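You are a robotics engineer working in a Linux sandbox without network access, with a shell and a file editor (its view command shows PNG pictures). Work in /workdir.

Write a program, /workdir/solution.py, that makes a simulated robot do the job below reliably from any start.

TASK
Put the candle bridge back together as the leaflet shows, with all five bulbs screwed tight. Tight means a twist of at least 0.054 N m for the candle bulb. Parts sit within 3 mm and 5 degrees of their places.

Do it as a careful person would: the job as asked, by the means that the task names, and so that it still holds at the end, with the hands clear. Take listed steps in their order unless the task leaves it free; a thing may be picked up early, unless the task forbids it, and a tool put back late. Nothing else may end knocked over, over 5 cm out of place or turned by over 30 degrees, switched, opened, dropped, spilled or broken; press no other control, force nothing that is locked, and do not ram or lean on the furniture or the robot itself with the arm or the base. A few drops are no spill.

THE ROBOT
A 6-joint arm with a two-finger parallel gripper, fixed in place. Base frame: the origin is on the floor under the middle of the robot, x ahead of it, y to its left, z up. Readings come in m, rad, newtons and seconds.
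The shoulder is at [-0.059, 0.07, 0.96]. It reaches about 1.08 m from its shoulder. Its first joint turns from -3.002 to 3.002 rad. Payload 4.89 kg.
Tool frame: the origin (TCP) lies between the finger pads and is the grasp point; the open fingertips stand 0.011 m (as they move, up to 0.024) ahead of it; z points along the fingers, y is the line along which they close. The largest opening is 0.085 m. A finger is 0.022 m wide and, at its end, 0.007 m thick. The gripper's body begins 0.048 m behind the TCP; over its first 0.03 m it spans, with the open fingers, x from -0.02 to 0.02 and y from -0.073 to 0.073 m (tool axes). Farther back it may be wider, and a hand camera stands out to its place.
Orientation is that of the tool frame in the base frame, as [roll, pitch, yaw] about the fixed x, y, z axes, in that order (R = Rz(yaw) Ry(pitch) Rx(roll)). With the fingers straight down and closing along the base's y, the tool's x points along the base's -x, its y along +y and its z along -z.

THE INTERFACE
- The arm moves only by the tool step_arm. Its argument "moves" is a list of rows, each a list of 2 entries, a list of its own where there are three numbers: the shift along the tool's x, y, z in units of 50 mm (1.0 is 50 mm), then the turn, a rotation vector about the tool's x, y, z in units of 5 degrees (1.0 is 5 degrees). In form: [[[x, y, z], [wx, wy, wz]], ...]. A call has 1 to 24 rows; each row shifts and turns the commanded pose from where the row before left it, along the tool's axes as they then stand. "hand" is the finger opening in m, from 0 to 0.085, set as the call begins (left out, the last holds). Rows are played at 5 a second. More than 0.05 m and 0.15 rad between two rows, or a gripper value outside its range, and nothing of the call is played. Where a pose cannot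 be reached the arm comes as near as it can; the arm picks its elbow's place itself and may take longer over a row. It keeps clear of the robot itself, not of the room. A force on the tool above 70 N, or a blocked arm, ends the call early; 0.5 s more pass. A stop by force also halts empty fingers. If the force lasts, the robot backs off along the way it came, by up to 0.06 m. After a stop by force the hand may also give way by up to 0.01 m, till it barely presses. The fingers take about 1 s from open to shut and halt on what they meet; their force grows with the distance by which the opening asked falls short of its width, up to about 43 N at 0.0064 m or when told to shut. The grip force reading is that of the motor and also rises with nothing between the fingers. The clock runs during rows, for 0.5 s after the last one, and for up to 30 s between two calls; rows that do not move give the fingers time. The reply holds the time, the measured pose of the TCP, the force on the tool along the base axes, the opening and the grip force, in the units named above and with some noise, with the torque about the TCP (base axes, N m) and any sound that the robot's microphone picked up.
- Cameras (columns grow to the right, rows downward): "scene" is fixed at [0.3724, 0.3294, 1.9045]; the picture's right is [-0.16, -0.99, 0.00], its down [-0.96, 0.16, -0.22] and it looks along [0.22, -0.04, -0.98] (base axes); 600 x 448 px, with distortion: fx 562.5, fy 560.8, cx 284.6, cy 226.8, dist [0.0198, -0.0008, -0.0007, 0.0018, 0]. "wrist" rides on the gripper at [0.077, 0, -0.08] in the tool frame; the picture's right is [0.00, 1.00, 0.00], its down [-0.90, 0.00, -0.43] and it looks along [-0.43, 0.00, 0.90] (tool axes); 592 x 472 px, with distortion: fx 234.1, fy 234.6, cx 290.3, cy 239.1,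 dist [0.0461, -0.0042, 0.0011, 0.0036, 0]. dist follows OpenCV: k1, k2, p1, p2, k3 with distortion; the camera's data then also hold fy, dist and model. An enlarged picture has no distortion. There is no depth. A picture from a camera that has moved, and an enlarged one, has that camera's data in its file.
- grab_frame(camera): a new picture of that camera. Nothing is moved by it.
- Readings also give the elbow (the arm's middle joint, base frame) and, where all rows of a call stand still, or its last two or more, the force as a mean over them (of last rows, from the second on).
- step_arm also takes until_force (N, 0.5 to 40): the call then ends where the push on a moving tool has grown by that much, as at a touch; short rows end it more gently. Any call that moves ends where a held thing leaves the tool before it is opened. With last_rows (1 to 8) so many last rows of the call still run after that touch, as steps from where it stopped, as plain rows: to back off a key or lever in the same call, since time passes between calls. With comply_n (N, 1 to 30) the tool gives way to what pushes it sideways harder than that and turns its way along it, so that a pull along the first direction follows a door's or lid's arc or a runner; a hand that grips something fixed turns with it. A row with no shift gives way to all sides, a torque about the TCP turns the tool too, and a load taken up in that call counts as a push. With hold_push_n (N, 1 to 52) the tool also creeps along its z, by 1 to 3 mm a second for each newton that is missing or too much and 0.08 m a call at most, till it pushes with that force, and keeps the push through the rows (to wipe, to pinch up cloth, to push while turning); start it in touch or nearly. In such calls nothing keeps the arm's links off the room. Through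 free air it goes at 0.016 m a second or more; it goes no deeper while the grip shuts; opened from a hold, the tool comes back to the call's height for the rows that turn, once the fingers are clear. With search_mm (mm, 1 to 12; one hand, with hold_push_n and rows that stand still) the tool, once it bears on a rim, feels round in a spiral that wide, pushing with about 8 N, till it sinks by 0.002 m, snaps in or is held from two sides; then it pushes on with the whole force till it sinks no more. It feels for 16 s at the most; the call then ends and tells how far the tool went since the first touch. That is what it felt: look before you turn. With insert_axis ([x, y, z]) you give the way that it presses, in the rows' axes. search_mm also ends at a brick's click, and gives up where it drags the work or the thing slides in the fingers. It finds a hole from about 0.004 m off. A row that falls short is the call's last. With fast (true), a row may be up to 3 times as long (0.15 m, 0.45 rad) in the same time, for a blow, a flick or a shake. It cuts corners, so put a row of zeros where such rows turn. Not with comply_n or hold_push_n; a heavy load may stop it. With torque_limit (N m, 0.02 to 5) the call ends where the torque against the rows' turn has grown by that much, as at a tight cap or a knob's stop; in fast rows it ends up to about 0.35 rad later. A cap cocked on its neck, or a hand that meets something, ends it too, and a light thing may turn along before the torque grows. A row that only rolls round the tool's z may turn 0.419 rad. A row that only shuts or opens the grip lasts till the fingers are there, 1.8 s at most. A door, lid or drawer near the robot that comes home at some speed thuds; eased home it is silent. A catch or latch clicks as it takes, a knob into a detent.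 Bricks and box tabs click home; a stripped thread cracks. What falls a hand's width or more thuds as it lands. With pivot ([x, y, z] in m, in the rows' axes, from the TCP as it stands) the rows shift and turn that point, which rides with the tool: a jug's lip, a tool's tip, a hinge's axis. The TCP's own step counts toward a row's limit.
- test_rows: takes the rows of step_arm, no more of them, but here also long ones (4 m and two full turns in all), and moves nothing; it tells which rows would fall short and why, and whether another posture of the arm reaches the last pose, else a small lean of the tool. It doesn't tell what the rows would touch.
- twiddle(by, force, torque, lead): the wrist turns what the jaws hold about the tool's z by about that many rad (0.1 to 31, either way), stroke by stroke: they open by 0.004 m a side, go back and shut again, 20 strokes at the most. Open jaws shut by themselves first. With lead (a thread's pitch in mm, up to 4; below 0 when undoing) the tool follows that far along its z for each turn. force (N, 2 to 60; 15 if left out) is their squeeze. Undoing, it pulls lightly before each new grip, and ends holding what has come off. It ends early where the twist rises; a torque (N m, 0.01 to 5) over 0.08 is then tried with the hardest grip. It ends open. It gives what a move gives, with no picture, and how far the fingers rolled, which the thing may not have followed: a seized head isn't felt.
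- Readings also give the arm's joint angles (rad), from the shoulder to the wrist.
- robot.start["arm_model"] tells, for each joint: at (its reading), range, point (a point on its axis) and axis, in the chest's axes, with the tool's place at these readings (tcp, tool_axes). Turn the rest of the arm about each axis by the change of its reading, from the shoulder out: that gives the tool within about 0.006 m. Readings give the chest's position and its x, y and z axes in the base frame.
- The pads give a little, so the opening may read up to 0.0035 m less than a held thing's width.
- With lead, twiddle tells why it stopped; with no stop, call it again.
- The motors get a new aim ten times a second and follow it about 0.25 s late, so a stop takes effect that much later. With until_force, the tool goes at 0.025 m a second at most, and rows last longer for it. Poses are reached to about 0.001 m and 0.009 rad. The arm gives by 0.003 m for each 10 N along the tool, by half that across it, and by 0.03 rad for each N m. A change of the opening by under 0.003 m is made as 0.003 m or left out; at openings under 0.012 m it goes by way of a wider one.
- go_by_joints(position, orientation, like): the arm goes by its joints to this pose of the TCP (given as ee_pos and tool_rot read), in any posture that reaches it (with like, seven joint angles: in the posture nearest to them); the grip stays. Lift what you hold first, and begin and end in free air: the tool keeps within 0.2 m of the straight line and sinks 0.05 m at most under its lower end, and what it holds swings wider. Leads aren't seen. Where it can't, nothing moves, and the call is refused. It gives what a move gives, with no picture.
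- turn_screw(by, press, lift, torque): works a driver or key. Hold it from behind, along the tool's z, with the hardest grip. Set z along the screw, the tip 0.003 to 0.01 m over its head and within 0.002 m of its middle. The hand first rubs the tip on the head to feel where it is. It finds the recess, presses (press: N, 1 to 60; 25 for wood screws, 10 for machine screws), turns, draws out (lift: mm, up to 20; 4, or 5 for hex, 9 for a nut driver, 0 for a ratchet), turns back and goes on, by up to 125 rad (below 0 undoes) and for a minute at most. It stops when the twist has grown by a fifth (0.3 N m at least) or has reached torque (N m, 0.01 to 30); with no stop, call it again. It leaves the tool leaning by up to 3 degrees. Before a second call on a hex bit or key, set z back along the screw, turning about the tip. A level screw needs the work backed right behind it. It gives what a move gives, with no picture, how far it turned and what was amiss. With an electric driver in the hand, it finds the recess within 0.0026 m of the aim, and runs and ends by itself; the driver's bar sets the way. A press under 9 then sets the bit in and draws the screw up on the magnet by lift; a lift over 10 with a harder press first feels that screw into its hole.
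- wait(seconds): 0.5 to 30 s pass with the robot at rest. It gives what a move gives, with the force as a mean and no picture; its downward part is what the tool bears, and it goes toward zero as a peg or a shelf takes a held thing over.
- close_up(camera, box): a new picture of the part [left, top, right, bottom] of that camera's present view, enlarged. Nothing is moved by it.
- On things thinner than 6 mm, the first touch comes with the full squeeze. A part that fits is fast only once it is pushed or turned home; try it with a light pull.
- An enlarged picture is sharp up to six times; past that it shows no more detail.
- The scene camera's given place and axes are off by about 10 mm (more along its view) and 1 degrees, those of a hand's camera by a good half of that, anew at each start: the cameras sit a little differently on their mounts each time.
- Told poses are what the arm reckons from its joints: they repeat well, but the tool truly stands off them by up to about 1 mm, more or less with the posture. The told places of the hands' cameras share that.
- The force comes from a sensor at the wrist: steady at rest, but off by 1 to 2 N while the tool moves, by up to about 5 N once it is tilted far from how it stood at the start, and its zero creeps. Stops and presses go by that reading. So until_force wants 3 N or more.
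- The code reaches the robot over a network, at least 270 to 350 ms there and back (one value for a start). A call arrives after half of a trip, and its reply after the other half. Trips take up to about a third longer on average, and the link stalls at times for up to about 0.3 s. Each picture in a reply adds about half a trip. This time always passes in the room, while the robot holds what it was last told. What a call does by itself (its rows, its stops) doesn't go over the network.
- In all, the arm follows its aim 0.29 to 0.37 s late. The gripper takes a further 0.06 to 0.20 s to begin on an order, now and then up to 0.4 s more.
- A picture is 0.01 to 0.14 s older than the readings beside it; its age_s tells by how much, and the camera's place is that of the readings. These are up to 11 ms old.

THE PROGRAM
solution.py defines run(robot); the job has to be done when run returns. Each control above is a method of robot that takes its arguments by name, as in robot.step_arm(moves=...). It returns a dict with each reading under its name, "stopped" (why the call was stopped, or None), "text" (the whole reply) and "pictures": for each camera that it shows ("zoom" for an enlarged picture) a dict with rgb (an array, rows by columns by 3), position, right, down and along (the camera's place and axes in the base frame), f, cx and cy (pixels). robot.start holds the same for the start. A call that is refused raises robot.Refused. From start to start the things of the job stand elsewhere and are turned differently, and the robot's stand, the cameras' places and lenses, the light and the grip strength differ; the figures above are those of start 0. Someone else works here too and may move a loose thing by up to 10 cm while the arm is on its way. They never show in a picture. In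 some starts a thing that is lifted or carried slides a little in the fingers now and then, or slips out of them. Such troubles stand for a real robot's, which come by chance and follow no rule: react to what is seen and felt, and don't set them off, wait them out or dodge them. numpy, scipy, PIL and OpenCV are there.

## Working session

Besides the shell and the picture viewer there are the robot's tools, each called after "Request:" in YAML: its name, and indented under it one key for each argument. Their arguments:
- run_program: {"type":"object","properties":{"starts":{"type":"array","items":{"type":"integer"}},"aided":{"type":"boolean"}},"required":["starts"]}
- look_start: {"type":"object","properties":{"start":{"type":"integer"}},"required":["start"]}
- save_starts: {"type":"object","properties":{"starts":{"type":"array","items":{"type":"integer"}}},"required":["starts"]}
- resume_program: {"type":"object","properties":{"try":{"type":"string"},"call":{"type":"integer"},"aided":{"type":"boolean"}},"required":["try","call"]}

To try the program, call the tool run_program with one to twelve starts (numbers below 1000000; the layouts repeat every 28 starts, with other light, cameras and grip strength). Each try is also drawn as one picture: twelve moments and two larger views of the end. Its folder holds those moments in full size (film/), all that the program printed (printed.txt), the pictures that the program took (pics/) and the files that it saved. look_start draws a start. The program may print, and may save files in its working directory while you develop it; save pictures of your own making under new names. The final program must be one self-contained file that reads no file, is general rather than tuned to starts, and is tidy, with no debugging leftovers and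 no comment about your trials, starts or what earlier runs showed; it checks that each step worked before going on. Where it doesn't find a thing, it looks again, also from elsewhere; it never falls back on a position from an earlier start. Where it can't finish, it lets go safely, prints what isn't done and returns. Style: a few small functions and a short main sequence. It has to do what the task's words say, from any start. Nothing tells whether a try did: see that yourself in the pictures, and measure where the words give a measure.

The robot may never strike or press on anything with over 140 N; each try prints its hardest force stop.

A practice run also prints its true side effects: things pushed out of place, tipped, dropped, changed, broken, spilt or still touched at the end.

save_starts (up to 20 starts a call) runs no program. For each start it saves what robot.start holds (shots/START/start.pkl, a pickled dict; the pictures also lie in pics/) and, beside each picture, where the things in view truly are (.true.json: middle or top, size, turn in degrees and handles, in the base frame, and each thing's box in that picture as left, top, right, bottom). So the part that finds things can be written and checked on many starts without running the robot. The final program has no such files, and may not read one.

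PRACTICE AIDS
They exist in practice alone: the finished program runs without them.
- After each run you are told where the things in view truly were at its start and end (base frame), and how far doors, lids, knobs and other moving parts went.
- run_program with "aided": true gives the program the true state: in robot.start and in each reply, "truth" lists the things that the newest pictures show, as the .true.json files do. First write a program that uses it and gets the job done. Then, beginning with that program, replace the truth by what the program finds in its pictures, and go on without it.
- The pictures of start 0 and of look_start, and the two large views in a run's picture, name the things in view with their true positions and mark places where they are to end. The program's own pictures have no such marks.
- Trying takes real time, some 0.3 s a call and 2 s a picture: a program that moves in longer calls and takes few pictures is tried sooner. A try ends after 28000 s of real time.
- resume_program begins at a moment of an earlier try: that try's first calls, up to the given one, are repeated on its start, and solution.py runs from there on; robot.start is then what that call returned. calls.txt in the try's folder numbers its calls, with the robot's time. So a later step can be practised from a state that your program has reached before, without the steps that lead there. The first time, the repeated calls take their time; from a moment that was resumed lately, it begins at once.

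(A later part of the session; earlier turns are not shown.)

```bash
cd /workdir; cat src/10_base.py src/20_shapes.py
```

```text
"""Put the candle bridge together: drip rings, sleeves, bulbs (screwed tight), firs and the toadstool.

Every thing on the table has a shape model. The models are fitted to pictures of the wrist camera, and
grasps and paths are planned against them. Lengths are in m, except in the shape tables (mm).
"""
import functools
import itertools
from collections import namedtuple

import cv2
import numpy as np
from scipy.optimize import least_squares
from scipy.spatial.transform import Rotation

MM, DEG = 0.001, np.pi / 180
X, Y, UP = np.eye(3)
RANDOM = np.random.default_rng(1)


class Trouble(Exception):
    """A step did not work; the caller may look again and try anew."""


# ---------------------------------------------------------------- geometry

def dot(a, b):
    return np.einsum('...i,...i->...', a, b)


def length(v):
    return np.sqrt(dot(v, v))


def unit(v):
    return v / np.maximum(length(v), 1e-12)[..., None]


def angle(a, b):
    return np.arccos(np.clip(dot(unit(a), unit(b)), -1, 1))


def heading(yaw, rise=0.0):
    """Unit vectors of the given compass direction and angle over the horizon."""
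    return np.stack(np.broadcast_arrays(np.cos(yaw) * np.cos(rise), np.sin(yaw) * np.cos(rise), np.sin(rise)), -1)


def pose(place=(0, 0, 0), axes=np.eye(3)):
    place = np.asarray(place, float)
    result = np.zeros(np.broadcast_shapes(place.shape[:-1], axes.shape[:-2]) + (4, 4))
    result[..., :3, :3], result[..., :3, 3], result[..., 3, 3] = axes, place, 1
    return result


def turn(vector):
    vector = np.asarray(vector, float)
    return Rotation.from_rotvec(vector.reshape(-1, 3)).as_matrix().reshape(vector.shape + (3,))


def turn_between(a, b):
    """Rotation vector that takes pose a to pose b, in the axes of a."""
    return Rotation.from_matrix(np.swapaxes(a[..., :3, :3], -1, -2) @ b[..., :3, :3]).as_rotvec()


def axes_from(z, towards_x):
    y = unit(np.cross(z, towards_x))
    return np.stack(np.broadcast_arrays(np.cross(y, z), y, z), -1)


def inverse(frame):
    axes = np.swapaxes(frame[..., :3, :3], -1, -2)
    return pose(-np.einsum('...ij,...j->...i', axes, frame[..., :3, 3]), axes)


def carry(frame, points):
    """Points of a frame (or of each of many frames) in the outer frame."""
    origin = frame[..., None, :3, 3] if frame.ndim > 2 else frame[:3, 3]
    return points @ np.swapaxes(frame[..., :3, :3], -1, -2) + origin


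def shifted(frame, by):
    return pose(frame[..., :3, 3] + by, frame[..., :3, :3])


def nudged(frame, change, about):
    """The frame shifted by change[:3] and turned by change[3:] about a point, all in outer axes."""
    rotation = turn(change[..., 3:])
    arm = np.einsum('...ij,...j->...i', rotation, frame[..., :3, 3] - about)
    return pose(about + change[..., :3] + arm, rotation @ frame[..., :3, :3])


def spaced(start, end, step):
    """Middles of the equal pieces, each at most a step long, between two points."""
    start, end = np.atleast_1d(start).astype(float), np.atleast_1d(end).astype(float)
    count = max(1, int(np.ceil(length(end - start) / step)))
    return start + (end - start) * ((np.arange(count) + 0.5) / count)[:, None]


def ramp(values, zero, one):
    return np.clip((values - zero) / (one - zero), 0, 1)


# ---------------------------------------------------------------- shapes

class Box:
    """A cuboid between two corners (mm); the colour is that of its top."""

    def __init__(self, low, high, colour=None, seen=True):
        self.low, self.high = np.array(low) * MM, np.array(high) * MM
        self.colour, self.seen = colour, seen
        self.hull = np.array(list(itertools.product(*zip(self.low, self.high))))

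    def distance(self, points):
        over = np.maximum(self.low - points, points - self.high)
        return length(np.maximum(over, 0)) + np.minimum(functools.reduce(np.maximum, over.T), 0)

    def outline(self, eye, step):
        edges = [(a, b) for a, b in itertools.combinations(self.hull, 2) if np.count_nonzero(a - b) == 1]
        lines = [spaced(a, b, step) for a, b in edges]
        return np.vstack(lines), np.vstack([0 * line + unit(b - a) for line, (a, b) in zip(lines, edges)])

    def patches(self):
        xs, ys = (spaced(self.low[k], self.high[k], 0.025)[:, 0] for k in (0, 1))
        points = np.array(list(itertools.product(xs, ys, [self.high[2]])))
        return points, 0 * points + UP * np.prod((self.high - self.low)[:2]) / len(points)


class Lathe:
    """A turned body with an upright axis; the profile (radius, height in mm) runs outward at the bottom.

    The corners of the profile with the given numbers (or else all) are sharp enough to be seen as rims.
    """
    CELL, MARGIN = 0.2 * MM, 20 * MM

    def __init__(self, profile, colour=None, at=(0, 0, 0), seen=True, sharp=None):
        self.profile, self.at = np.array(profile, float) * MM, np.array(at) * MM
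        self.colour, self.seen = colour, seen
        self.sides = list(zip(self.profile, self.profile[1:]))
        self.sharp = range(len(profile)) if sharp is None else sharp
        self.hull = np.vstack([self.circle(r, z, 12)[0] for r, z in self.profile])
        self.low, self.high = self.hull.min(0), self.hull.max(0)
        self.corner = np.array([0, self.profile[:, 1].min() - self.MARGIN])
        size = np.int32((self.profile.max(0) + self.MARGIN - self.corner) / self.CELL)
        solid = np.zeros(size[::-1], np.uint8)
        cv2.fillPoly(solid, [np.int32(np.round((self.profile - self.corner) / self.CELL))], 1)
        outside, inside = (cv2.distanceTransform(mask, cv2.DIST_L2, 5) for mask in (1 - solid, solid))
        self.table = (outside - np.maximum(inside - 1, 0)) * self.CELL

    def circle(self, radius, height, count):
        outward = heading((np.arange(count) + 0.5) * 2 * np.pi / count)
        return self.at + radius * outward + height * UP, outward

    def distance(self, points):
        local = points - self.at
        cells = (np.stack([np.hypot(local[..., 0], local[..., 1]), local[..., 2]], -1) - self.corner) / self.CELL
        near = np.clip(cells, 0, np.array(self.table.shape[::-1]) - 1)
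        column, row = np.moveaxis(np.int32(near + 0.5), -1, 0)
        return self.table[row, column] + length(cells - near) * self.CELL

    def outline(self, eye, step):
        """Points and tangents of the rims and of the lines where the surface turns away from the eye."""
        points, tangents, eye = [], [], eye - self.at
        for k in np.flatnonzero(self.profile[:-1, 0] > 0):
            rim, outward = self.circle(*self.profile[k], max(12, int(2 * np.pi * self.profile[k, 0] / step)))
            before, after = (dot((b - a)[1] * outward - (b - a)[0] * UP, eye + self.at - rim) for a, b in (self.sides[k - 1], self.sides[k]))
            shown = (before * after < 0) | (k in self.sharp)
            points.append(rim[shown])
            tangents.append(np.cross(UP, outward[shown]))
        for a, b in self.sides:
            (r, z), (dr, dz) = spaced(a, b, min(step, 5 * MM)).T, unit(b - a)
            cosine = (r[0] + dr * (eye[2] - z[0]) / dz) / max(np.hypot(*eye[:2]), 1e-6) if dz > 0.1 else 1
            for side in (-1, 1) if abs(cosine) < 1 and length(b - a) > 1.5 * MM else ():
                outward = heading(np.arctan2(eye[1], eye[0]) + side * np.arccos(cosine))
                points.append(self.at + r[:, None] * outward + z[:, None] * UP)
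                tangents.append(np.tile(dr * outward + dz * UP, (len(r), 1)))
        return np.vstack(points), np.vstack(tangents)

    def patches(self):
        """Points of the surface with their normals, which are as long as the patches are large."""
        points, normals = [], []
        for a, b in self.sides:
            stations = spaced(a, b, 7 * MM)
            dr, dz = (b - a) / len(stations)
            for r, z in stations:
                ring, outward = self.circle(r, z, 8 if r < 12 * MM else 14)
                points.append(ring)
                normals.append((dz * outward - dr * UP) * 2 * np.pi * r / len(ring))
        return np.vstack(points), np.vstack(normals)


class Shape:
    """A kind of thing: solid pieces, the holes seen in them, and the coloured skin by which it is found."""

    def __init__(self, name, pieces, holes=(), skin=None, step=3 * MM):
        self.name, self.pieces, self.holes, self.step = name, pieces, holes, step
        self.hull = np.vstack([piece.hull for piece in pieces])
        self.low, self.high = self.hull.min(0), self.hull.max(0)
        self.middle, self.corners = (self.low + self.high) / 2, Box(self.low / MM, self.high / MM).hull
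        self.skin = [(piece.colour, *piece.patches()) for piece in skin or pieces if piece.colour]
        self.colour = self.skin[0][0] if self.skin else None
        self.one_side = sum(length(normals).sum() for _, _, normals in self.skin) / 4

    def distance(self, points, reach):
        """Signed distance of the points from the surface, capped at the reach."""
        result = np.full(len(points), reach)
        x, y, z = np.ascontiguousarray(points.T)
        for piece in self.pieces:
            low, high = piece.low - reach, piece.high + reach
            near = np.flatnonzero((x > low[0]) & (x < high[0]) & (y > low[1]) & (y < high[1]) & (z > low[2]) & (z < high[2]))
            if len(near):
                result[near] = np.minimum(result[near], piece.distance(points[near]))
        return result

    def outline(self, eye):
        lines = [piece.outline(eye, self.step) for piece in [*self.pieces, *self.holes] if piece.seen]
        return np.vstack([points for points, _ in lines]), np.vstack([tangents for _, tangents in lines])


def rod(radius, height, at, **more):
    return Lathe([(0, 0), (radius, 0), (radius, height), (0, height)], at=at, **more)


def hole(radius, at):
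    return Lathe([(radius, 0), (0, 0)], at=at)


RING = Shape('drip ring', [Lathe([(7.05, 0), (13, 0), (19.7, 3), (19.7, 12), (17.7, 12), (17.7, 7), (11, 4), (7.05, 4),
                                  (7.05, 0)], sharp=[3, 4, 7])],
             skin=[Lathe([(7, 1), (19.7, 3), (19.7, 12), (7, 9)], 'brass')])
SLEEVE = Shape('candle sleeve', [Lathe([(8, 0), (9.22, 0), (9.22, 59.5), (8, 59.5), (7, 58.5), (7, 1), (8, 0)],
                                       sharp=[1, 2, 4, 5])],
               skin=[Lathe([(7, 0), (9.2, 0), (9.2, 59.5), (7, 59.5)], 'cream')])
BULB = Shape('candle bulb', [Lathe([(0, 0), (1.9, 0), (4.35, 2.5), (4.35, 10.3), (6.85, 10.3), (7.57, 13), (7.6, 24),
                                    (6.6, 31), (5, 39), (1.15, 50.4), (0, 50.4)], sharp=[4])],
             skin=[Lathe([(0, 10.3), (7.5, 11), (7.6, 24), (5, 39), (1.2, 50.4)], 'white'),
                   Lathe([(0, 0), (4.35, 2), (4.35, 10.3)], 'brass')])
FIR = Shape('fir tree', [Lathe([(0, 0), (4, 0), (4, 12), (10, 12), (10, 26), (15.9, 26), (15.9, 30.9), (10.2, 42),
                                (13.45, 42), (13.45, 46.9), (7.9, 57), (9.95, 57), (9.95, 61.9), (1, 75), (0, 75)],
                               sharp=[1, 3, 5])],
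            skin=[Lathe([(10, 26), (15.9, 26), (15.5, 31), (12, 47), (9, 62), (1, 75)], 'green')])
TOADSTOOL = Shape('toadstool', [Lathe([(0, 0), (4, 0), (4, 12), (9.6, 12), (8.55, 36), (16.95, 36), (16.95, 44.5),
                                       (13.5, 50), (8.7, 54), (4, 56), (0, 56)], sharp=[1, 3, 5])],
                  skin=[Lathe([(8.5, 36), (17, 36), (17, 44.5), (13.5, 50), (4, 56), (0, 56)], 'red'),
                        Lathe([(4, 12), (9.6, 12), (9.3, 20)], 'white')])

POSTS = [(-140, 30, 108.8), (140, 30, 108.8), (-70, 30, 135.8), (70, 30, 135.8), (0, 30, 162.8)]
BRIDGE_HOLES = [(-105, -32, 20), (105, -32, 20), (0, -32, 20)]
BRIDGE_MARKS = np.array([*POSTS, *BRIDGE_HOLES]) * MM
POST_LENGTH = 64
BRIDGE_BLOCKS = [Box((x - 34.5, 8.5, z - 88), (x + 34.5, 51.5, z - POST_LENGTH), 'red') for x, _, z in POSTS]
BRIDGE = Shape('candle bridge',
               [Box((-175, -58, 3), (175, 58, 20), 'wood'), *BRIDGE_BLOCKS,
                *[rod(6.5, POST_LENGTH, (x, y, z - POST_LENGTH)) for x, y, z in POSTS]],
               holes=[hole(4.1, at) for at in BRIDGE_HOLES] + [hole(4.9, at) for at in POSTS],
               skin=[*BRIDGE_BLOCKS, Box((-175, -58, 0), (175, 0, 20), 'wood')], step=10 * MM)
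PEG_BOARD = Shape('peg board', [Box((-75, -140, 0), (75, 140, 12), 'wood'),
                                *[rod(6.25, 13, (-42, y, 12), colour='wood') for y in range(-110, 111, 55)]], step=10 * MM)
HOLE_BOARD = Shape('hole board', [Box((-75, -140, 0), (75, 140, 22), 'wood')],
                   holes=[hole(5.25, (-40, y, 22)) for y in range(-110, 111, 55)]
                   + [hole(4.5, (35, y, 22)) for y in (-90, 0, 90)], step=10 * MM)
VALVE_RACK = Shape('valve rack', [Box((-90, -150, 0), (90, 150, 24), 'wood'), Box((6, -122, 24), (34, -102, 44)),
                                  *[rod(19, top - 24, (x, y, 24), seen=False) for x in (-62, 0, 62)
                                    for y, top in ((-34, 82), (38, 95), (113, 113))]], step=10 * MM)
LEAFLET = Shape('leaflet', [Box((-210, 0, -3), (210, 301, 0))], step=15 * MM,
                skin=[*[Box((x - 38, y, -1), (x + 38, y + 22, 0), 'print') for x in (-150, -50, 50, 150) for y in (48, 173)],
                      *[Box((-200, y, -1), (200, y + 20, 0), 'paper') for y in (115, 235)]])
LEAFLET_SLOPE = 60.4 * DEG
TABLE = Shape('table', [Box((0, 0, -30), (2400, 700, 0))], step=15 * MM)
SURROUNDINGS = Shape('wall and radio', [Box((-500, -1000, -700), (0, 1500, 1500)), Box((1175, 130, 0), (1800, 420, 140)),
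                                        Box((1140, 430, 0), (1800, 660, 280))])
TABLE_FROM_RACK = pose((-1.052, -0.198, 0))


class Thing:
    """A shape at a pose in the base frame."""

    def __init__(self, shape, frame):
        self.shape, self.pose = shape, frame

    @property
    def middle(self):
        return carry(self.pose, self.shape.middle)

    @property
    def axis(self):
        return self.pose[:3, 2]

    @property
    def hull(self):
        return carry(self.pose, self.shape.hull)

    def distance(self, points, reach):
        return self.shape.distance(carry(inverse(self.pose), points), reach)


def without(things, *left_out):
    return [thing for thing in things if thing not in left_out]


def distance_to(things, points, reach):
    """Distance of each point from the nearest of the things, capped at the reach."""
    flat = points.reshape(-1, 3)
    result = np.full(len(flat), reach)
    x, y, z = columns = np.ascontiguousarray(flat.T)
    least, most = columns.min(1, initial=np.inf), columns.max(1, initial=-np.inf)
    for thing in things:
        corners = thing.pose[:3, :3] @ thing.shape.corners.T + thing.pose[:3, 3:]
        low, high = corners.min(1) - reach, corners.max(1) + reach
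        if np.all(low < most) and np.all(high > least):
            near = np.flatnonzero((z < high[2]) & (x > low[0]) & (x < high[0]) & (y > low[1]) & (y < high[1]))
            if len(near):
                result[near] = np.minimum(result[near], thing.distance(flat[near], reach))
    return result.reshape(points.shape[:-1])


SIGHT_STEPS = np.concatenate([[1, 2, 3.2, 4.6, 6.2, 8, 10, 12.5, 15, 18], np.arange(22, 130, 6), np.arange(130, 320, 10)]) * MM


def in_sight(points, eye, things):
    """Tells for each point whether no thing lies between it and the eye."""
    along = np.minimum(SIGHT_STEPS, length(eye - points)[..., None])
    rays = points[..., None, :] + along[..., None] * unit(eye - points)[..., None, :]
    return np.all(distance_to(things, rays, 5 * MM) > np.minimum(0.025 * along - 0.45 * MM, 3 * MM), -1)
```

```bash
cd /workdir; cat src/30_arm.py src/40_view.py
```

```text
# ---------------------------------------------------------------- the arm's and the hand's geometry

SHOULDER = np.array([0.06, 0, 0.96])
UPPER_ARM, FOREARM, WRIST_SIDE, WRIST_DROP, HAND_LENGTH = 0.425, 0.3922, 0.1337, 0.0998, 0.2421
JOINT_LOW = np.array([-2.9, -1.5, 0.2, -1.1, 0.3, -2.98])
JOINT_HIGH = np.array([2.9, 1.9, 2.7, 4.7, 2.85, 2.98])
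WIDE_OPEN = 0.085


def arm_points(joints):
    """Elbow, forearm's end, the two wrist centres, and the tool's pose."""
    q = np.moveaxis(joints, -1, 0)
    left = heading(q[0] + np.pi / 2)
    elbow = SHOULDER + UPPER_ARM * heading(q[0], np.pi / 2 - q[1])
    end = elbow + FOREARM * heading(q[0], np.pi / 2 - q[1] - q[2])
    drop = heading(q[0], q[3] - q[1] - q[2])
    z = np.cos(q[4])[..., None] * left + np.sin(q[4])[..., None] * np.cross(left, drop)
    x = -np.cos(q[5])[..., None] * drop - np.sin(q[5])[..., None] * np.cross(z, drop)
    inner = end + WRIST_SIDE * left
    outer = inner + WRIST_DROP * drop
    return elbow, end, inner, outer, pose(outer + HAND_LENGTH * z, axes_from(z, x))


def tool_at(joints):
    return arm_points(joints)[-1]


def joints_for(tool):
    """Joint angles (elbow up) for tool poses; NaN where a pose is out of reach."""
    x, z = tool[..., :3, 0], tool[..., :3, 2]
    wrist = tool[..., :3, 3] - HAND_LENGTH * z - SHOULDER
    with np.errstate(invalid='ignore', divide='ignore'):
        swing = np.arctan2(wrist[..., 1], wrist[..., 0]) - np.arcsin(WRIST_SIDE / length(wrist[..., :2]))
        ahead, left = heading(swing), heading(swing + np.pi / 2)
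        drop = unit(np.cross(z, left))
        end = wrist - WRIST_DROP * drop
        out, high = dot(end, ahead), end[..., 2]
        bend = np.arccos((out ** 2 + high ** 2 - UPPER_ARM ** 2 - FOREARM ** 2) / (2 * UPPER_ARM * FOREARM))
        lift = np.arctan2(out, high) - np.arctan2(FOREARM * np.sin(bend), UPPER_ARM + FOREARM * np.cos(bend))
        joints = np.stack([swing, lift, bend, lift + bend + np.arctan2(drop[..., 2], dot(drop, ahead)),
                           angle(z, left), np.arctan2(-dot(x, np.cross(z, drop)), -dot(x, drop))], -1)
        return np.where(np.all((joints > JOINT_LOW) & (joints < JOINT_HIGH), -1)[..., None], joints, np.nan)


def fingertip(opening):
    """How far the fingertips stand ahead of the TCP."""
    return np.sqrt(0.0575 ** 2 - (opening / 2 - 0.0057) ** 2) - 0.033


def hand_boxes(opening):
    """Corners of the boxes that enclose what the wrist camera sees of the hand, in the tool frame."""
    h, t = opening / 2 / MM, fingertip(opening) / MM
    finger = [Box((-11, h, t - 38), (11, h + 7.5, t)), Box((-7, h, t - 38), (7, h + 13, t - 6)),
              Box((-19, 0.75 * h, -70), (19, h + 30, t - 35)), Box((-20, 0, -80), (20, 75, -49))]
    return [box.hull * side for box in finger for side in ([1, 1, 1], [1, -1, 1])]


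def finger_spheres(opening):
    """Centres and radii of the spheres and bare points that stand for the fingers: their corners, and the rest."""
    h, t = opening / 2 / MM, fingertip(opening) / MM
    grid = itertools.product
    corners = [*grid((-11, 11), [h + 7.5], [t], [0]), *grid((-7, 7), [h + 13], [t - 6], [0])]
    rest = [*grid((-11, -5.5, 0, 5.5, 11), [h], [t], [0]), *grid((-5.5, 0, 5.5), [h + 7.5], [t], [0]),
            *grid((-11, 11), (h, h + 7.5), t - np.array([5, 10, 16, 22, 29, 36]), [0]),
            *grid((-7, 0, 7), [h + 3.75], t - np.array([4, 11, 18, 25, 32]), [3.75]),
            *grid([0], [h + 6.5], t - np.array([12, 19, 26, 33]), [6.5]),
            *grid((-7, 7), [h + 13], t - np.array([16, 26]), [0])]
    return [np.vstack([finger, np.array(finger) * [1, -1, 1, 1]]) * MM for finger in (corners, rest)]


def hand_spheres(opening):
    """The same for the knuckles, the palm, the hand's body and the camera, with some room to spare."""
    h, t = opening / 2 / MM, fingertip(opening) / MM
    grid = itertools.product
    return MM * np.array([*grid((-9, 9), (-h - 20, -0.75 * h - 12, 0.75 * h + 12, h + 20), [t - 48], [13]),
                          *grid((-3, 3), (-52, -26, 0, 26, 52), (-70, -88), [23]),
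                          *grid([0], [0], (-115, -140, -165), [44]), (0, 0, -200, 52),
                          (83, 0, -101, 26), (55, 0, -112, 19), *grid([-43], [0], (-92, -111), [19])])


def room_for_spheres(centres, radii, things, enough):
    return (distance_to(things, centres, enough + radii.max()) - radii).min(-1)


def room_for_hand(tools, opening, things, enough=12 * MM):
    """Least distance between the hand and the things for each tool pose, up to what is enough; negative in touch."""
    room = np.full(len(tools), enough)
    corners, fingers = finger_spheres(opening)
    for spheres in corners, hand_spheres(opening), fingers:
        free = room > 0
        room[free] = np.minimum(room[free], room_for_spheres(carry(tools[free], spheres[:, :3]), spheres[:, 3], things, enough))
    return room


def room_for_arm(joints, things, enough=12 * MM):
    """The same for the arm's links; negative where the arm is folded too tightly or there is no posture."""
    valid = np.isfinite(joints[:, 0])
    elbow, end, inner, outer, tools = arm_points(joints[valid])
    forearm = np.stack([elbow + (end - elbow) * share for share in np.linspace(0, 1, 7)], 1)
    links = np.concatenate([forearm, np.stack([(end + inner) / 2, inner, (inner + outer) / 2, outer], 1)], 1)
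    hand = carry(tools, np.array([[0, 0, 0], [0.085, 0, -0.1], [0, 0, -0.1], [0, 0, -HAND_LENGTH]]))
    apart = (length(hand[:, :, None] - forearm[:, None]).min(2) - [0.125, 0.1, 0.125, 0.125]).min(1)
    off_column = length((np.concatenate([hand, links[:, -5:]], 1) - SHOULDER)[..., :2]).min(1) - 0.2
    result = np.full(len(joints), -1.0)
    result[valid] = np.where(np.minimum(apart, off_column) > 0,
                             room_for_spheres(links, np.full(links.shape[1], 0.07), things, enough), -1)
    return np.minimum(result, enough)


def joint_line(start, end):
    """Postures along a straight line in joint space, close enough together to be played as rows."""
    count = max(1, int(np.abs(end - start).max() / 0.14))
    while True:
        joints = np.linspace(start, end, count + 1)
        tools = tool_at(joints)
        excess = max(length(np.diff(tools[:, :3, 3], axis=0)).max() / 0.044,
                     length(turn_between(tools[:-1], tools[1:])).max() / 0.135)
        if excess <= 1:
            return joints[1:]
        count = int(np.ceil(count * excess))


def straight_line(start, end, step):
    """Tool poses from one pose (left out) to another."""
    rotation, shift = turn_between(start, end), end[:3, 3] - start[:3, 3]
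    count = max(1, int(np.ceil(max(length(shift), 0.33 * length(rotation)) / step)))
    shares = np.arange(1, count + 1)[:, None] / count
    return pose(start[:3, 3] + shares * shift, start[:3, :3] @ turn(shares * rotation))


# ---------------------------------------------------------------- talking to the robot

STILL = [[0, 0, 0], [0, 0, 0]]


class Arm:
    """The robot's controls, and its latest readings."""

    def __init__(self, robot):
        self.robot = robot
        self.read(robot.start)
        self.lens = robot.start['pictures']['wrist']
        self.camera = Camera()
        self.camera_on_tool = inverse(self.tool) @ camera_pose(self.lens)

    def read(self, reply):
        self.tool = pose(reply['ee_pos'], Rotation.from_euler('xyz', reply['tool_rot']).as_matrix())
        self.joints = np.delete(reply['joint angles'], 2)
        self.opening = float(np.clip(reply['gripper_width'], 0, WIDE_OPEN))
        self.force = np.array(reply['ft_force'])
        return reply

    def follow(self, tools, **options):
        """Move through tool poses. Returns why the arm stopped early, or None."""
        while len(tools):
            chain, tools = np.concatenate([self.tool[None], tools[:22]]), tools[22:]
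            shifts = (inverse(chain[:-1]) @ chain[1:])[:, :3, 3] / 0.05
            turns = turn_between(chain[:-1], chain[1:]) / (5 * DEG)
            rows = np.stack([shifts, turns], 1).tolist() + [STILL, STILL]
            try:
                reply = self.read(self.robot.step_arm(moves=rows, **options))
            except self.robot.Refused as refusal:
                raise Trouble(f'a move was refused: {refusal}')
            if reply['stopped']:
                return reply['stopped']
            if length(self.tool[:3, 3] - chain[-1, :3, 3]) > 5 * MM or length(turn_between(self.tool, chain[-1])) > 0.04:
                return 'the arm fell short'
        return None

    def move(self, target, step=0.02, **options):
        return self.follow(straight_line(self.tool, target, step), **options)

    def set_opening(self, opening):
        self.read(self.robot.step_arm(moves=[STILL], hand=float(np.clip(opening, 0, WIDE_OPEN))))

    def rest(self, seconds=0.5):
        return self.read(self.robot.wait(seconds=seconds))

    def look(self, points=None):
        """An enlarged picture of the wrist camera that holds the given points, or else the whole of its view."""
        size = np.array(self.lens['rgb'].shape[1::-1])
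        low, high, distance = np.zeros(2), size, 0.5
        if points is not None:
            local = carry(inverse(self.tool @ self.camera_on_tool @ self.camera.correction), points)
            flat = np.clip(local[:, :2] / np.maximum(local[:, 2:], 0.01), -1.3, 1.3)
            pixels = flat * (1 + self.lens['dist'][0] * dot(flat, flat))[:, None] * self.lens['f']
            pixels = np.clip(pixels + [self.lens['cx'], self.lens['cy']], 0, size)
            half = size / 2 * np.clip((np.ptp(pixels, axis=0) / size).max(), 1 / 6, 1)
            middle = np.clip((pixels.min(0) + pixels.max(0)) / 2, half, size - half)
            low, high, distance = middle - half, middle + half, max(local[:, 2].mean(), 0.1)
        reply = self.robot.close_up(camera='wrist', box=[int(edge) for edge in (*low, *high)])
        picture = reply['pictures']['zoom']
        return View(self.camera, picture, camera_pose(picture) @ inverse(self.camera_on_tool), self.opening, distance)


# ---------------------------------------------------------------- pictures

def colour_map(name, rgb, bulb_size):
    """How much (0 to 1) each pixel looks like the named colour; rgb is given relative to the table's grey."""
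    red, green, blue = np.moveaxis(np.log(np.float32(rgb) + 0.04), -1, 0)
    redness, yellowness = red - green, green - blue
    if name == 'wood':
        return ramp(yellowness, 0.12, 0.22) * ramp(redness, 0.03, 0.08) * ramp(redness, 0.5, 0.4)
    if name == 'red':
        return ramp(redness - np.maximum(yellowness, 0), 0.12, 0.28)
    if name == 'print':
        return ramp(red - blue, 0.12, 0.25)
    if name == 'paper':
        return ramp(green, -0.4, 0.4) * ramp(red - blue, 0.25, 0.15)
    if name == 'green':
        return ramp(redness, -0.1, -0.25) * ramp(yellowness, 0, 0.1)
    if name == 'brass':
        return np.maximum(ramp(yellowness - redness, 0.25, 0.4) * ramp(redness, -0.08, 0), ramp(green, 0.7, 0.85))
    if name == 'cream':
        return (ramp(yellowness, 0.08, 0.14) * ramp(yellowness, 0.5, 0.4) * ramp(green, -0.6, -0.3)
                * ramp(redness, -0.05, 0) * ramp(redness, 0.18, 0.12))
    ground = cv2.morphologyEx(blue, cv2.MORPH_OPEN, np.ones((bulb_size, bulb_size), np.uint8))
    return ramp(blue - ground, 0.08, 0.25) * ramp(yellowness, 0.2, 0.13) * ramp(np.abs(redness), 0.2, 0.12) * ramp(green, -0.5, -0.1)


class Camera:
    """What is learnt about the wrist camera: its true place on its mount and how it shows the table's grey."""

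    def __init__(self):
        self.mount, self.grey = np.zeros(6), np.full(3, 90.0)

    @property
    def correction(self):
        return pose(self.mount[:3], turn(self.mount[3:]))


def camera_pose(picture):
    return pose(picture['position'], np.column_stack([picture[axis] for axis in ('right', 'down', 'along')]))


class View:
    """An enlarged picture of the wrist camera, with the hand masked out."""

    def __init__(self, camera, picture, tool, opening, distance=0.4):
        self.camera, self.tool, self.distance = camera, tool, distance
        self.rgb = np.asarray(picture['rgb'])[..., :3]
        self.focal, self.centre = picture['f'], np.array([picture['cx'], picture['cy']])
        self.told = camera_pose(picture)
        self.smooth = cv2.GaussianBlur(self.rgb.astype(np.float32), (0, 0), 0.8)
        self.colours = {}
        self.free = np.ones(self.rgb.shape[:2], np.float32)
        self.free[self.cover([carry(tool, box) for box in hand_boxes(opening)], 3 * MM) > 0] = 0
        self.hide_behind([])

    @property
    def pose(self):
        return self.told @ self.camera.correction

    @property
    def eye(self):
        return self.pose[:3, 3]

    def project(self, points):
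        """Pixels and depths of points of the base frame."""
        local = carry(inverse(self.pose), points)
        depth = np.maximum(local[..., 2], 0.01)
        return self.centre + self.focal * local[..., :2] / depth[..., None], depth

    def rays(self, pixels):
        """Directions of the lines of sight through some pixels, scaled to unit depth."""
        return np.column_stack([(pixels - self.centre) / self.focal, np.ones(len(pixels))]) @ self.pose[:3, :3].T

    def holds(self, points, border=0):
        pixels, _ = self.project(points)
        return np.all((pixels > border) & (pixels < np.array(self.free.shape[::-1]) - border), -1)

    def hide_behind(self, things):
        """Note for each pixel how deep the camera can see before it meets the hand or one of the things."""
        self.depth = 9 * self.free
        for thing in things:
            eye = carry(inverse(thing.pose), self.eye)
            for piece in thing.shape.pieces:
                rows, columns = np.nonzero(self.cover([carry(thing.pose, piece.hull)]))
                rays = self.rays(np.column_stack([columns, rows])) @ thing.pose[:3, :3] + 1e-9
                entry = np.minimum((piece.low - eye) / rays, (piece.high - eye) / rays).max(1)
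                self.depth[rows, columns] = np.minimum(self.depth[rows, columns], entry)

    def cover(self, clouds, margin=0.0):
        """Mask of the convex hulls of some clouds of points."""
        mask = np.zeros(self.rgb.shape[:2], np.uint8)
        for cloud in clouds:
            pixels, depth = self.project(cloud)
            hull = cv2.convexHull(np.int32(np.clip(np.round(pixels), -8000, 8000)))
            cv2.fillConvexPoly(mask, hull, 1)
            cv2.polylines(mask, [hull], True, 1, int(np.clip(2 * margin * self.focal / depth.max(), 1, 200)))
        return mask

    def silhouette(self, things, margin=0.0, but=None):
        """Mask of the things, without their pieces of one colour."""
        return self.cover([carry(thing.pose, piece.hull) for thing in things for piece in thing.shape.pieces
                           if not but or piece.colour != but], margin)

    def colour(self, name):
        """Map from -1 (not of this colour) over 0 (hidden by the hand) to 1."""
        if name not in self.colours:
            bulb_size = int(24 * MM * self.focal / self.distance) | 1
            self.colours[name] = np.float32(2 * colour_map(name, self.smooth / self.camera.grey, bulb_size) - 1) * self.free
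        return self.colours[name]


def sample(image, pixels):
    """Interpolated values of an image; zero outside it."""
    flat = np.float32(pixels.reshape(-1, 2))
    padded = np.vstack([flat, np.zeros((-len(flat) % 1000, 2), np.float32)]).reshape(-1, 1000, 2)
    values = cv2.remap(image, padded, None, cv2.INTER_LINEAR)
    return values.reshape((-1,) + image.shape[2:])[:len(flat)].reshape(pixels.shape[:-1] + image.shape[2:])
```

```bash
cd /workdir; cat src/50_fit.py src/60_scene.py src/65_parts.py
```

```text
# ---------------------------------------------------------------- fitting shapes to pictures

# A spread is a matrix whose rows are the likely errors of a pose: a shift and a turn, in the base frame.

def on_table(shift, yaw, height=0.0):
    return np.diag([shift, shift, height, 0, 0, yaw])


def free_pose(shift, lean):
    return np.diag([shift, shift, shift, lean, lean, lean])


def in_axes(frame):
    """Takes a spread from the axes of a frame to those of the base."""
    return np.kron(np.eye(2), frame[:3, :3].T)


class ColourSearch:
    """Scores poses of a shape by how well its skin covers the pixels of its colours that nothing else explains."""

    def __init__(self, shape, views):
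        self.shape = shape
        self.maps = {view: {name: view.colour(name).copy() for name, _, _ in shape.skin} for view in views}

    def rule_out(self, things, margin=2 * MM, but=None):
        for view, maps in self.maps.items():
            covered = view.silhouette(things, margin, but) > 0
            for image in maps.values():
                image[covered] = np.minimum(image[covered], 0)

    def tally(self, frames):
        """For each pose: the area (m2) that is seen in the right colour less that in a wrong one, and all that is seen."""
        matched, seen = np.zeros((2, len(frames)))
        middles = carry(frames, self.shape.middle[None])[:, 0]
        for view, maps in self.maps.items():
            near = np.flatnonzero(view.holds(middles, -length(self.shape.high - self.shape.middle) * view.focal / view.distance))
            towards_eye = unit(carry(inverse(frames[near]), view.eye[None])[:, 0] - self.shape.middle)
            for name, points, normals in self.shape.skin if len(near) else ():
                pixels, depth = view.project(carry(frames[near], points))
                areas = np.maximum(towards_eye @ normals.T, 0) * (sample(view.depth, pixels) > depth - 2 * MM)
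                matched[near] += dot(areas, sample(maps[name], pixels))
                seen[near] += areas.sum(-1)
        return matched, seen

    def match(self, frames):
        return self.tally(frames)[0]

    def share(self, thing):
        """The match of one thing as a share of its area in view, from -1 to 1."""
        matched, seen = self.tally(thing.pose[None])
        return matched[0] / max(seen[0], 1e-9)

    def seeds(self, frames):
        """The poses, each shifted sideways so that its skin lies behind some pixel of the shape's main colour."""
        rays = [view.rays(3.0 * np.argwhere(maps[self.shape.colour][::3, ::3] > 0.3)[:, ::-1]) for view, maps in self.maps.items()]
        eyes = np.repeat([view.eye for view in self.maps], [len(some) for some in rays], 0)
        if not len(eyes):
            return frames[:0]
        chosen = RANDOM.integers(len(eyes), size=len(frames))
        eyes, rays = eyes[chosen], np.vstack(rays)[chosen]
        skin = np.vstack([points for name, points, _ in self.shape.skin if name == self.shape.colour])
        anchors = carry(frames, skin[RANDOM.integers(len(skin), size=(len(frames), 1))])[:, 0]
        spots = eyes + rays * ((anchors - eyes)[:, 2] / np.minimum(rays[:, 2], -0.05))[:, None]
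        return shifted(frames, (spots - anchors) * [1, 1, 0])

    def best(self, seeds, spread, starts=4):
        """The best pose that is reached from the most promising seeds."""
        found = np.array([self.improve(seed, spread, tries=100) for seed in seeds[np.argsort(-self.match(seeds))[:starts]]])
        return found[self.match(found).argmax()]

    def improve(self, frame, spread, rounds=8, tries=200):
        about = carry(frame, self.shape.middle)
        return nudged(frame, climb(lambda c: self.match(nudged(frame, c, about)), spread, rounds, tries), about)


def climb(score, spread, rounds=8, tries=200):
    """Cross-entropy search for the change of pose that scores best."""
    best, mix = np.zeros(6), spread
    for _ in range(rounds):
        changes = best + RANDOM.standard_normal((tries, len(mix))) @ mix
        changes[0] = best
        elite = changes[np.argsort(-score(changes))[:tries // 10]]
        mix = np.vstack([0.9 * (elite - best) / np.sqrt(len(elite)), 0.3 * mix])
        mix = np.linalg.qr(mix, mode='r')
        best = elite[:len(elite) // 2].mean(0)
    return best


class Edges:
    """The visible outline of a thing in one view, with the picture's edge strength across it."""
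    SAMPLES = 41

    def __init__(self, thing, view, others, reach, held=False):
        points, tangents = thing.shape.outline(carry(inverse(thing.pose), view.eye))
        points, tangents = carry(thing.pose, points), tangents @ thing.pose[:3, :3].T
        pixels, depth = view.project(points)
        keep = sample(np.ones_like(view.free) if held else view.free, pixels) > 0.99
        keep[keep] = in_sight(points[keep], view.eye, [thing, *others])
        self.points, pixels, depth = points[keep], pixels[keep], depth[keep]
        self.view, self.count = view, keep.sum()
        if not self.count:
            return
        along = unit(view.project(self.points + 1e-4 * tangents[keep])[0] - pixels)
        across = along[:, ::-1] * [1, -1]
        self.pixel = depth / view.focal
        self.normals = np.column_stack([across, -dot(across, pixels - view.centre) / view.focal]) @ view.pose[:3, :3].T
        self.step = np.maximum(2 * reach / self.SAMPLES, 0.5 * self.pixel)
        offsets = (np.arange(self.SAMPLES + 2) - self.SAMPLES // 2 - 1) * (self.step / self.pixel)[:, None]
        lines = pixels[:, None] + offsets[..., None] * across[:, None]
        tones = sum(sample(view.smooth, lines + k * along[:, None]) for k in (-2, 0, 2)) / 3 / view.camera.grey
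        level = cv2.GaussianBlur(tones, (13, 1), 3, borderType=cv2.BORDER_REPLICATE)[:, 1:-1] + 0.05
        light = tones ** 2.2
        self.strength = np.tanh(length((light[:, 2:] - light[:, :-2]) / level ** 1.7) / 0.9)
        self.strength *= np.all((lines[:, 1:-1] > 1) & (lines[:, 1:-1] < np.array(view.free.shape[::-1]) - 2), -1)

    def slopes(self, about):
        """How the outline moves across itself as the thing shifts and turns about a point."""
        return np.hstack([self.normals, np.cross(self.points - about, self.normals)])

    def score(self, moves):
        at = np.clip(np.int32(moves / self.step + self.SAMPLES / 2), 0, self.SAMPLES - 1)
        return self.strength[np.arange(self.count), at].sum(-1)

    def nearest(self, tolerance):
        """Offset and strength of the picture's edge that best answers each point of the outline."""
        left, middle, right = self.strength[:, :-2], self.strength[:, 1:-1], self.strength[:, 2:]
        peak = (middle > left) & (middle >= right) & (middle > 0.15)
        steps = np.arange(middle.shape[1]) - middle.shape[1] // 2
        offsets = (steps + 0.5 * (right - left) / np.maximum(2 * middle - left - right, 1e-6)) * self.step[:, None]
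        tolerance = np.maximum(tolerance, self.pixel)[:, None]
        worth = peak * middle / (1 + (offsets / tolerance) ** 2) ** 2
        best = np.arange(self.count), worth.argmax(1)
        return np.where(peak[best], offsets[best], 0), worth[best]


def edges_of(thing, views, others, reach, held=False):
    found = [Edges(thing, view, [other for other in others if other is not thing], reach, held) for view in views]
    return [edges for edges in found if edges.count > 5]


def align(thing, views, others, spread, held=False):
    """Search the neighbourhood of a thing's pose for where its outline lies on edges."""
    outlines = edges_of(thing, views, others, 2.5 * length(spread[:, :3]).max(), held)
    about = thing.middle
    slopes = [edges.slopes(about) for edges in outlines]
    if outlines:
        change = climb(lambda c: sum(e.score(c @ s.T) for e, s in zip(outlines, slopes)), spread, tries=300)
        thing.pose = nudged(thing.pose, change, about)


def refine(thing, views, others, spread, tolerances, mount_spread=np.zeros((6, 6)), held=False):
    """Least-squares fit of a thing (and, if wanted, the camera's mount) to the nearest edges, within tolerances in mm.

    Returns the share of the outline that is matched.
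    """
    total = np.zeros(12)
    for tolerance in np.array(tolerances) * MM:
        outlines = edges_of(thing, views, others, 3 * tolerance, held)
        if not outlines:
            return 0.0
        rows = np.vstack([np.hstack([edges.slopes(thing.middle) @ spread.T,
                                     -edges.slopes(edges.view.eye) @ (mount_spread @ in_axes(edges.view.pose)).T])
                          for edges in outlines])
        offsets, worth = np.hstack([edges.nearest(tolerance) for edges in outlines])
        weighted = rows.T * worth / (np.concatenate([edges.pixel for edges in outlines]) ** 2 + (0.3 * MM) ** 2)
        change = np.linalg.solve(weighted @ rows + np.eye(12), weighted @ offsets - total)
        total += change
        thing.pose = nudged(thing.pose, change[:6] @ spread, thing.middle)
        outlines[0].view.camera.mount += change[6:] @ mount_spread
    return np.mean(ramp(worth, 0.05, 0.25))

# ---------------------------------------------------------------- what stands on the table

BOARDS = PEG_BOARD, HOLE_BOARD, VALVE_RACK
MOUNT_SPREAD = np.diag([6 * MM, 6 * MM, 10 * MM, 0.7 * DEG, 0.7 * DEG, 0.7 * DEG])


def random_yaws(count):
    return pose(axes=turn(UP * RANDOM.uniform(0, 2 * np.pi, (count, 1))))


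def standing_at(search, rest, count=4000):
    """The best pose by colour of a large thing, whose pose at the origin is given."""
    seeds = search.seeds(random_yaws(count) @ rest)
    return search.best(seeds, on_table(15 * MM, 8 * DEG)) if len(seeds) else None


def settle(thing, views, others):
    """Fit a large standing thing to its edges; returns how well it fits."""
    align(thing, views, others, on_table(8 * MM, 3 * DEG))
    return refine(thing, views, others, on_table(10 * MM, 3 * DEG, 2 * MM), (4, 2.5, 1.5))


def settle_either_way(shape, frame, views, others):
    """Fit a board as it stands and turned round; returns the better fit and the board."""
    tries = [Thing(shape, frame @ pose(axes=turn(UP * flip))) for flip in (0, np.pi)]
    return max(((settle(thing, views, others), thing) for thing in tries), key=lambda fit: fit[0])


def find_large(shape, rest, views, others):
    """Look for the bridge or the leaflet anywhere in the views."""
    search = ColourSearch(shape, views)
    search.rule_out(others, 10 * MM)
    for _ in range(3):
        frame = standing_at(search, rest, 8000)
        thing = None if frame is None else Thing(shape, frame)
        if thing and settle(thing, views, others) > 0.35 and search.share(thing) > 0.35:
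            return thing
    raise Trouble(f'the {shape.name} is not in view')


def find_slabs(views, bridge):
    """Rough poses of the three wooden slabs that stand beside the bridge."""
    search, frames = ColourSearch(HOLE_BOARD, views), []
    search.rule_out([bridge])
    for _ in BOARDS:
        frames.append(standing_at(search, pose(bridge.pose[2, 3] * UP)))
        if frames[-1] is None:
            raise Trouble('a board is not in view')
        search.rule_out([Thing(HOLE_BOARD, frames[-1])], 20 * MM)
    return frames


def name_boards(frames, views, others):
    """The peg board, the hole board and the valve rack, told apart by how well they fit at the slabs' poses."""
    fits = []
    for shape in BOARDS:
        search = ColourSearch(shape, views)
        search.rule_out(others)
        tries = [settle_either_way(shape, search.improve(frame, on_table(10 * MM, 4 * DEG), 5, 80), views, others) for frame in frames]
        fits.append([(support + search.share(board), board) for support, board in tries])
    NOTE('boards', np.array([[score for score, _ in row] for row in fits]))
    best = max(([fits[kind][slab] for kind, slab in enumerate(order)] for order in itertools.permutations(range(3))),
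               key=lambda choice: sum(score for score, _ in choice))
    if min(score for score, _ in best) < 1:
        raise Trouble('a board is not in view')
    return [thing for _, thing in best]


def seen_alone(bridge, view, others):
    """Where the bridge seems to stand in one view, whatever the camera's error; and how well it fits there."""
    alone = Thing(BRIDGE, bridge.pose)
    for edges in edges_of(alone, [view], others, 25 * MM):
        across = np.linalg.svd((view.eye - alone.middle)[None])[2][1:]
        shifts = np.array(list(itertools.product(np.arange(-25, 26) * MM, repeat=2))) @ across
        alone.pose = shifted(alone.pose, shifts[edges.score(shifts @ edges.normals.T).argmax()])
    return alone, refine(alone, [view], others, free_pose(8 * MM, 1.5 * DEG), (4, 3, 3, 2, 2, 1.5, 1, 1))


def calibrate(bridge, views, others):
    """Find the camera's true place on the hand from views of the bridge that differ in the hand's attitude."""
    camera = views[0].camera
    spread = np.concatenate([MOUNT_SPREAD.diagonal(), on_table(20 * MM, 2 * DEG, 20 * MM).diagonal()])

    def errors(values):
        camera.mount, change = np.split(values * spread, 2)
        points = carry(nudged(bridge.pose, change, bridge.middle), BRIDGE_MARKS)
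        return np.concatenate([values, *[(view.project(points)[0] - pixels).ravel() for view, pixels in seen]])

    for _ in range(2):
        fits = [(view, *seen_alone(bridge, view, others)) for view in views]
        seen = [(view, view.project(carry(alone.pose, BRIDGE_MARKS))[0]) for view, alone, support in fits if support > 0.6]
        camera.mount, change = np.split(least_squares(errors, np.zeros(12), loss='soft_l1').x * spread, 2)
        bridge.pose = nudged(bridge.pose, change, bridge.middle)
    return refine(bridge, views, others, on_table(5 * MM, 1 * DEG, 5 * MM), (2, 1.5, 1, 1, 0.7, 0.7, 0.7), MOUNT_SPREAD)

# ---------------------------------------------------------------- finding the loose parts

RESTING_LEANS = {RING: [0], FIR: [0, 0, 99], TOADSTOOL: [0, 0, 70], SLEEVE: [0, 0, 90], BULB: [90, 90, 90, 0]}
PEG_LENGTH = {RING: 0, SLEEVE: 0, FIR: 12 * MM, TOADSTOOL: 12 * MM, BULB: 10.3 * MM}


def set_down(shape, leans, floors):
    """Poses of a part that leans by these angles, in random directions, with its lowest point at these heights."""
    frames = random_yaws(len(leans)) @ pose(axes=turn(X * leans[:, None]))
    return shifted(frames, (floors - carry(frames, shape.hull)[..., 2].min(1))[:, None] * UP)


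def misfit(shape, frames, things):
    """How far the part floats over the things or sinks into them (a peg may be in a hole), for each pose."""
    gaps = distance_to(things, carry(frames, shape.hull), 30 * MM)
    peg = (shape.hull[:, 2] < PEG_LENGTH[shape] - 0.05 * MM) & (frames[:, 2, 2, None] > 0.98)
    return np.maximum(gaps.min(1), -np.where(peg, 0, gaps).min(1))


def end_over_end(part):
    return Thing(part.shape, nudged(part.pose, np.concatenate([[0, 0, 0], np.pi * part.pose[:3, 0]]), part.middle))


def fit_part(part, views, others, spread, held=False):
    """Fit a part that is roughly in place to the edges in the views, without spinning it; returns how well it fits."""
    views, across = [view for view in views if view.holds(part.middle)], part.pose[:3, 0]
    align(part, views, others, spread / 2, held)
    support = refine(part, views, others, spread, (1.5, 1, 0.6, 0.5), held=held)
    part.pose = pose(part.pose[:3, 3], axes_from(part.axis, across))
    return support


def plainly_gone(part, views):
    """Tells whether the views show other colours where a part should be."""
    matched, seen = ColourSearch(part.shape, views).tally(part.pose[None])
    return matched[0] < -0.1 * part.shape.one_side and matched[0] < -0.3 * seen[0]


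def likeliest(search, seeds, spread, table, others):
    """The part that the best seeds lead to, either way round, and its merit from colour, edges and footing."""
    shape, fits = search.shape, []
    seeds = seeds[np.argsort(-search.match(seeds))[:60]]
    seeds = seeds[np.argsort(np.maximum(misfit(shape, seeds, [table, *others]), 3 * MM), kind='stable')[:3]]
    first = Thing(shape, search.best(seeds, 1.7 * spread))
    for part in [first, end_over_end(first)] if shape in (RING, BULB) else [first]:
        part.pose = search.improve(part.pose, spread, 5, 100)
        support = fit_part(part, search.maps, others, spread + free_pose(0.3 * MM, 0.5 * DEG))
        unsound = ramp(misfit(shape, part.pose[None], [table, *others])[0], 2 * MM, 12 * MM)
        upside_down = part.axis[2] < -0.5
        fits.append((support + 0.3 * search.share(part) - 0.3 * unsound - 0.05 * upside_down, part))
    return max(fits, key=lambda fit: fit[0])


def find_kind(shape, views, table, known, region):
    """All parts of one kind whose middles lie in a region (a test for points)."""
    search, found, misses, count = ColourSearch(shape, views), [], 0, 1200
    search.rule_out(known, but='wood')
    search.rule_out([thing for thing in known if thing.shape is BRIDGE and shape is SLEEVE])

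    def seeds(leans):
        floors = table.pose[2, 3] + RANDOM.choice([0, 0, 0, 0, 11 * MM, 12 * MM, 21 * MM], count)
        frames = search.seeds(set_down(shape, leans * DEG, floors))
        return frames[region(carry(frames, shape.middle[None])[:, 0])]

    while misses < 4:
        resting, leaning = seeds(RANDOM.choice(RESTING_LEANS[shape], count)), seeds(RANDOM.uniform(0, 115, count))
        if min(len(resting), len(leaning)) < 3 or search.match(resting).max() < 0.12 * shape.one_side:
            break
        merit, part = likeliest(search, resting, on_table(3 * MM, 7 * DEG), table, known + found)
        if merit < 1.05:
            other_merit, other = likeliest(search, leaning, free_pose(3 * MM, 7 * DEG), table, known + found)
            if other_merit > merit + 0.06:
                merit, part = other_merit, other
        if merit > 0.62 and search.share(part) > 0.1:
            found.append(part)
        else:
            misses += 1
        search.rule_out([part])
    return found


def find_parts(views, table, known, region):
    """The loose parts that the views show in a region."""
    for view in views:
        view.hide_behind(known)
    found = []
    for shape in RESTING_LEANS:
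        found += find_kind(shape, views, table, known + found, region)
    return found
```

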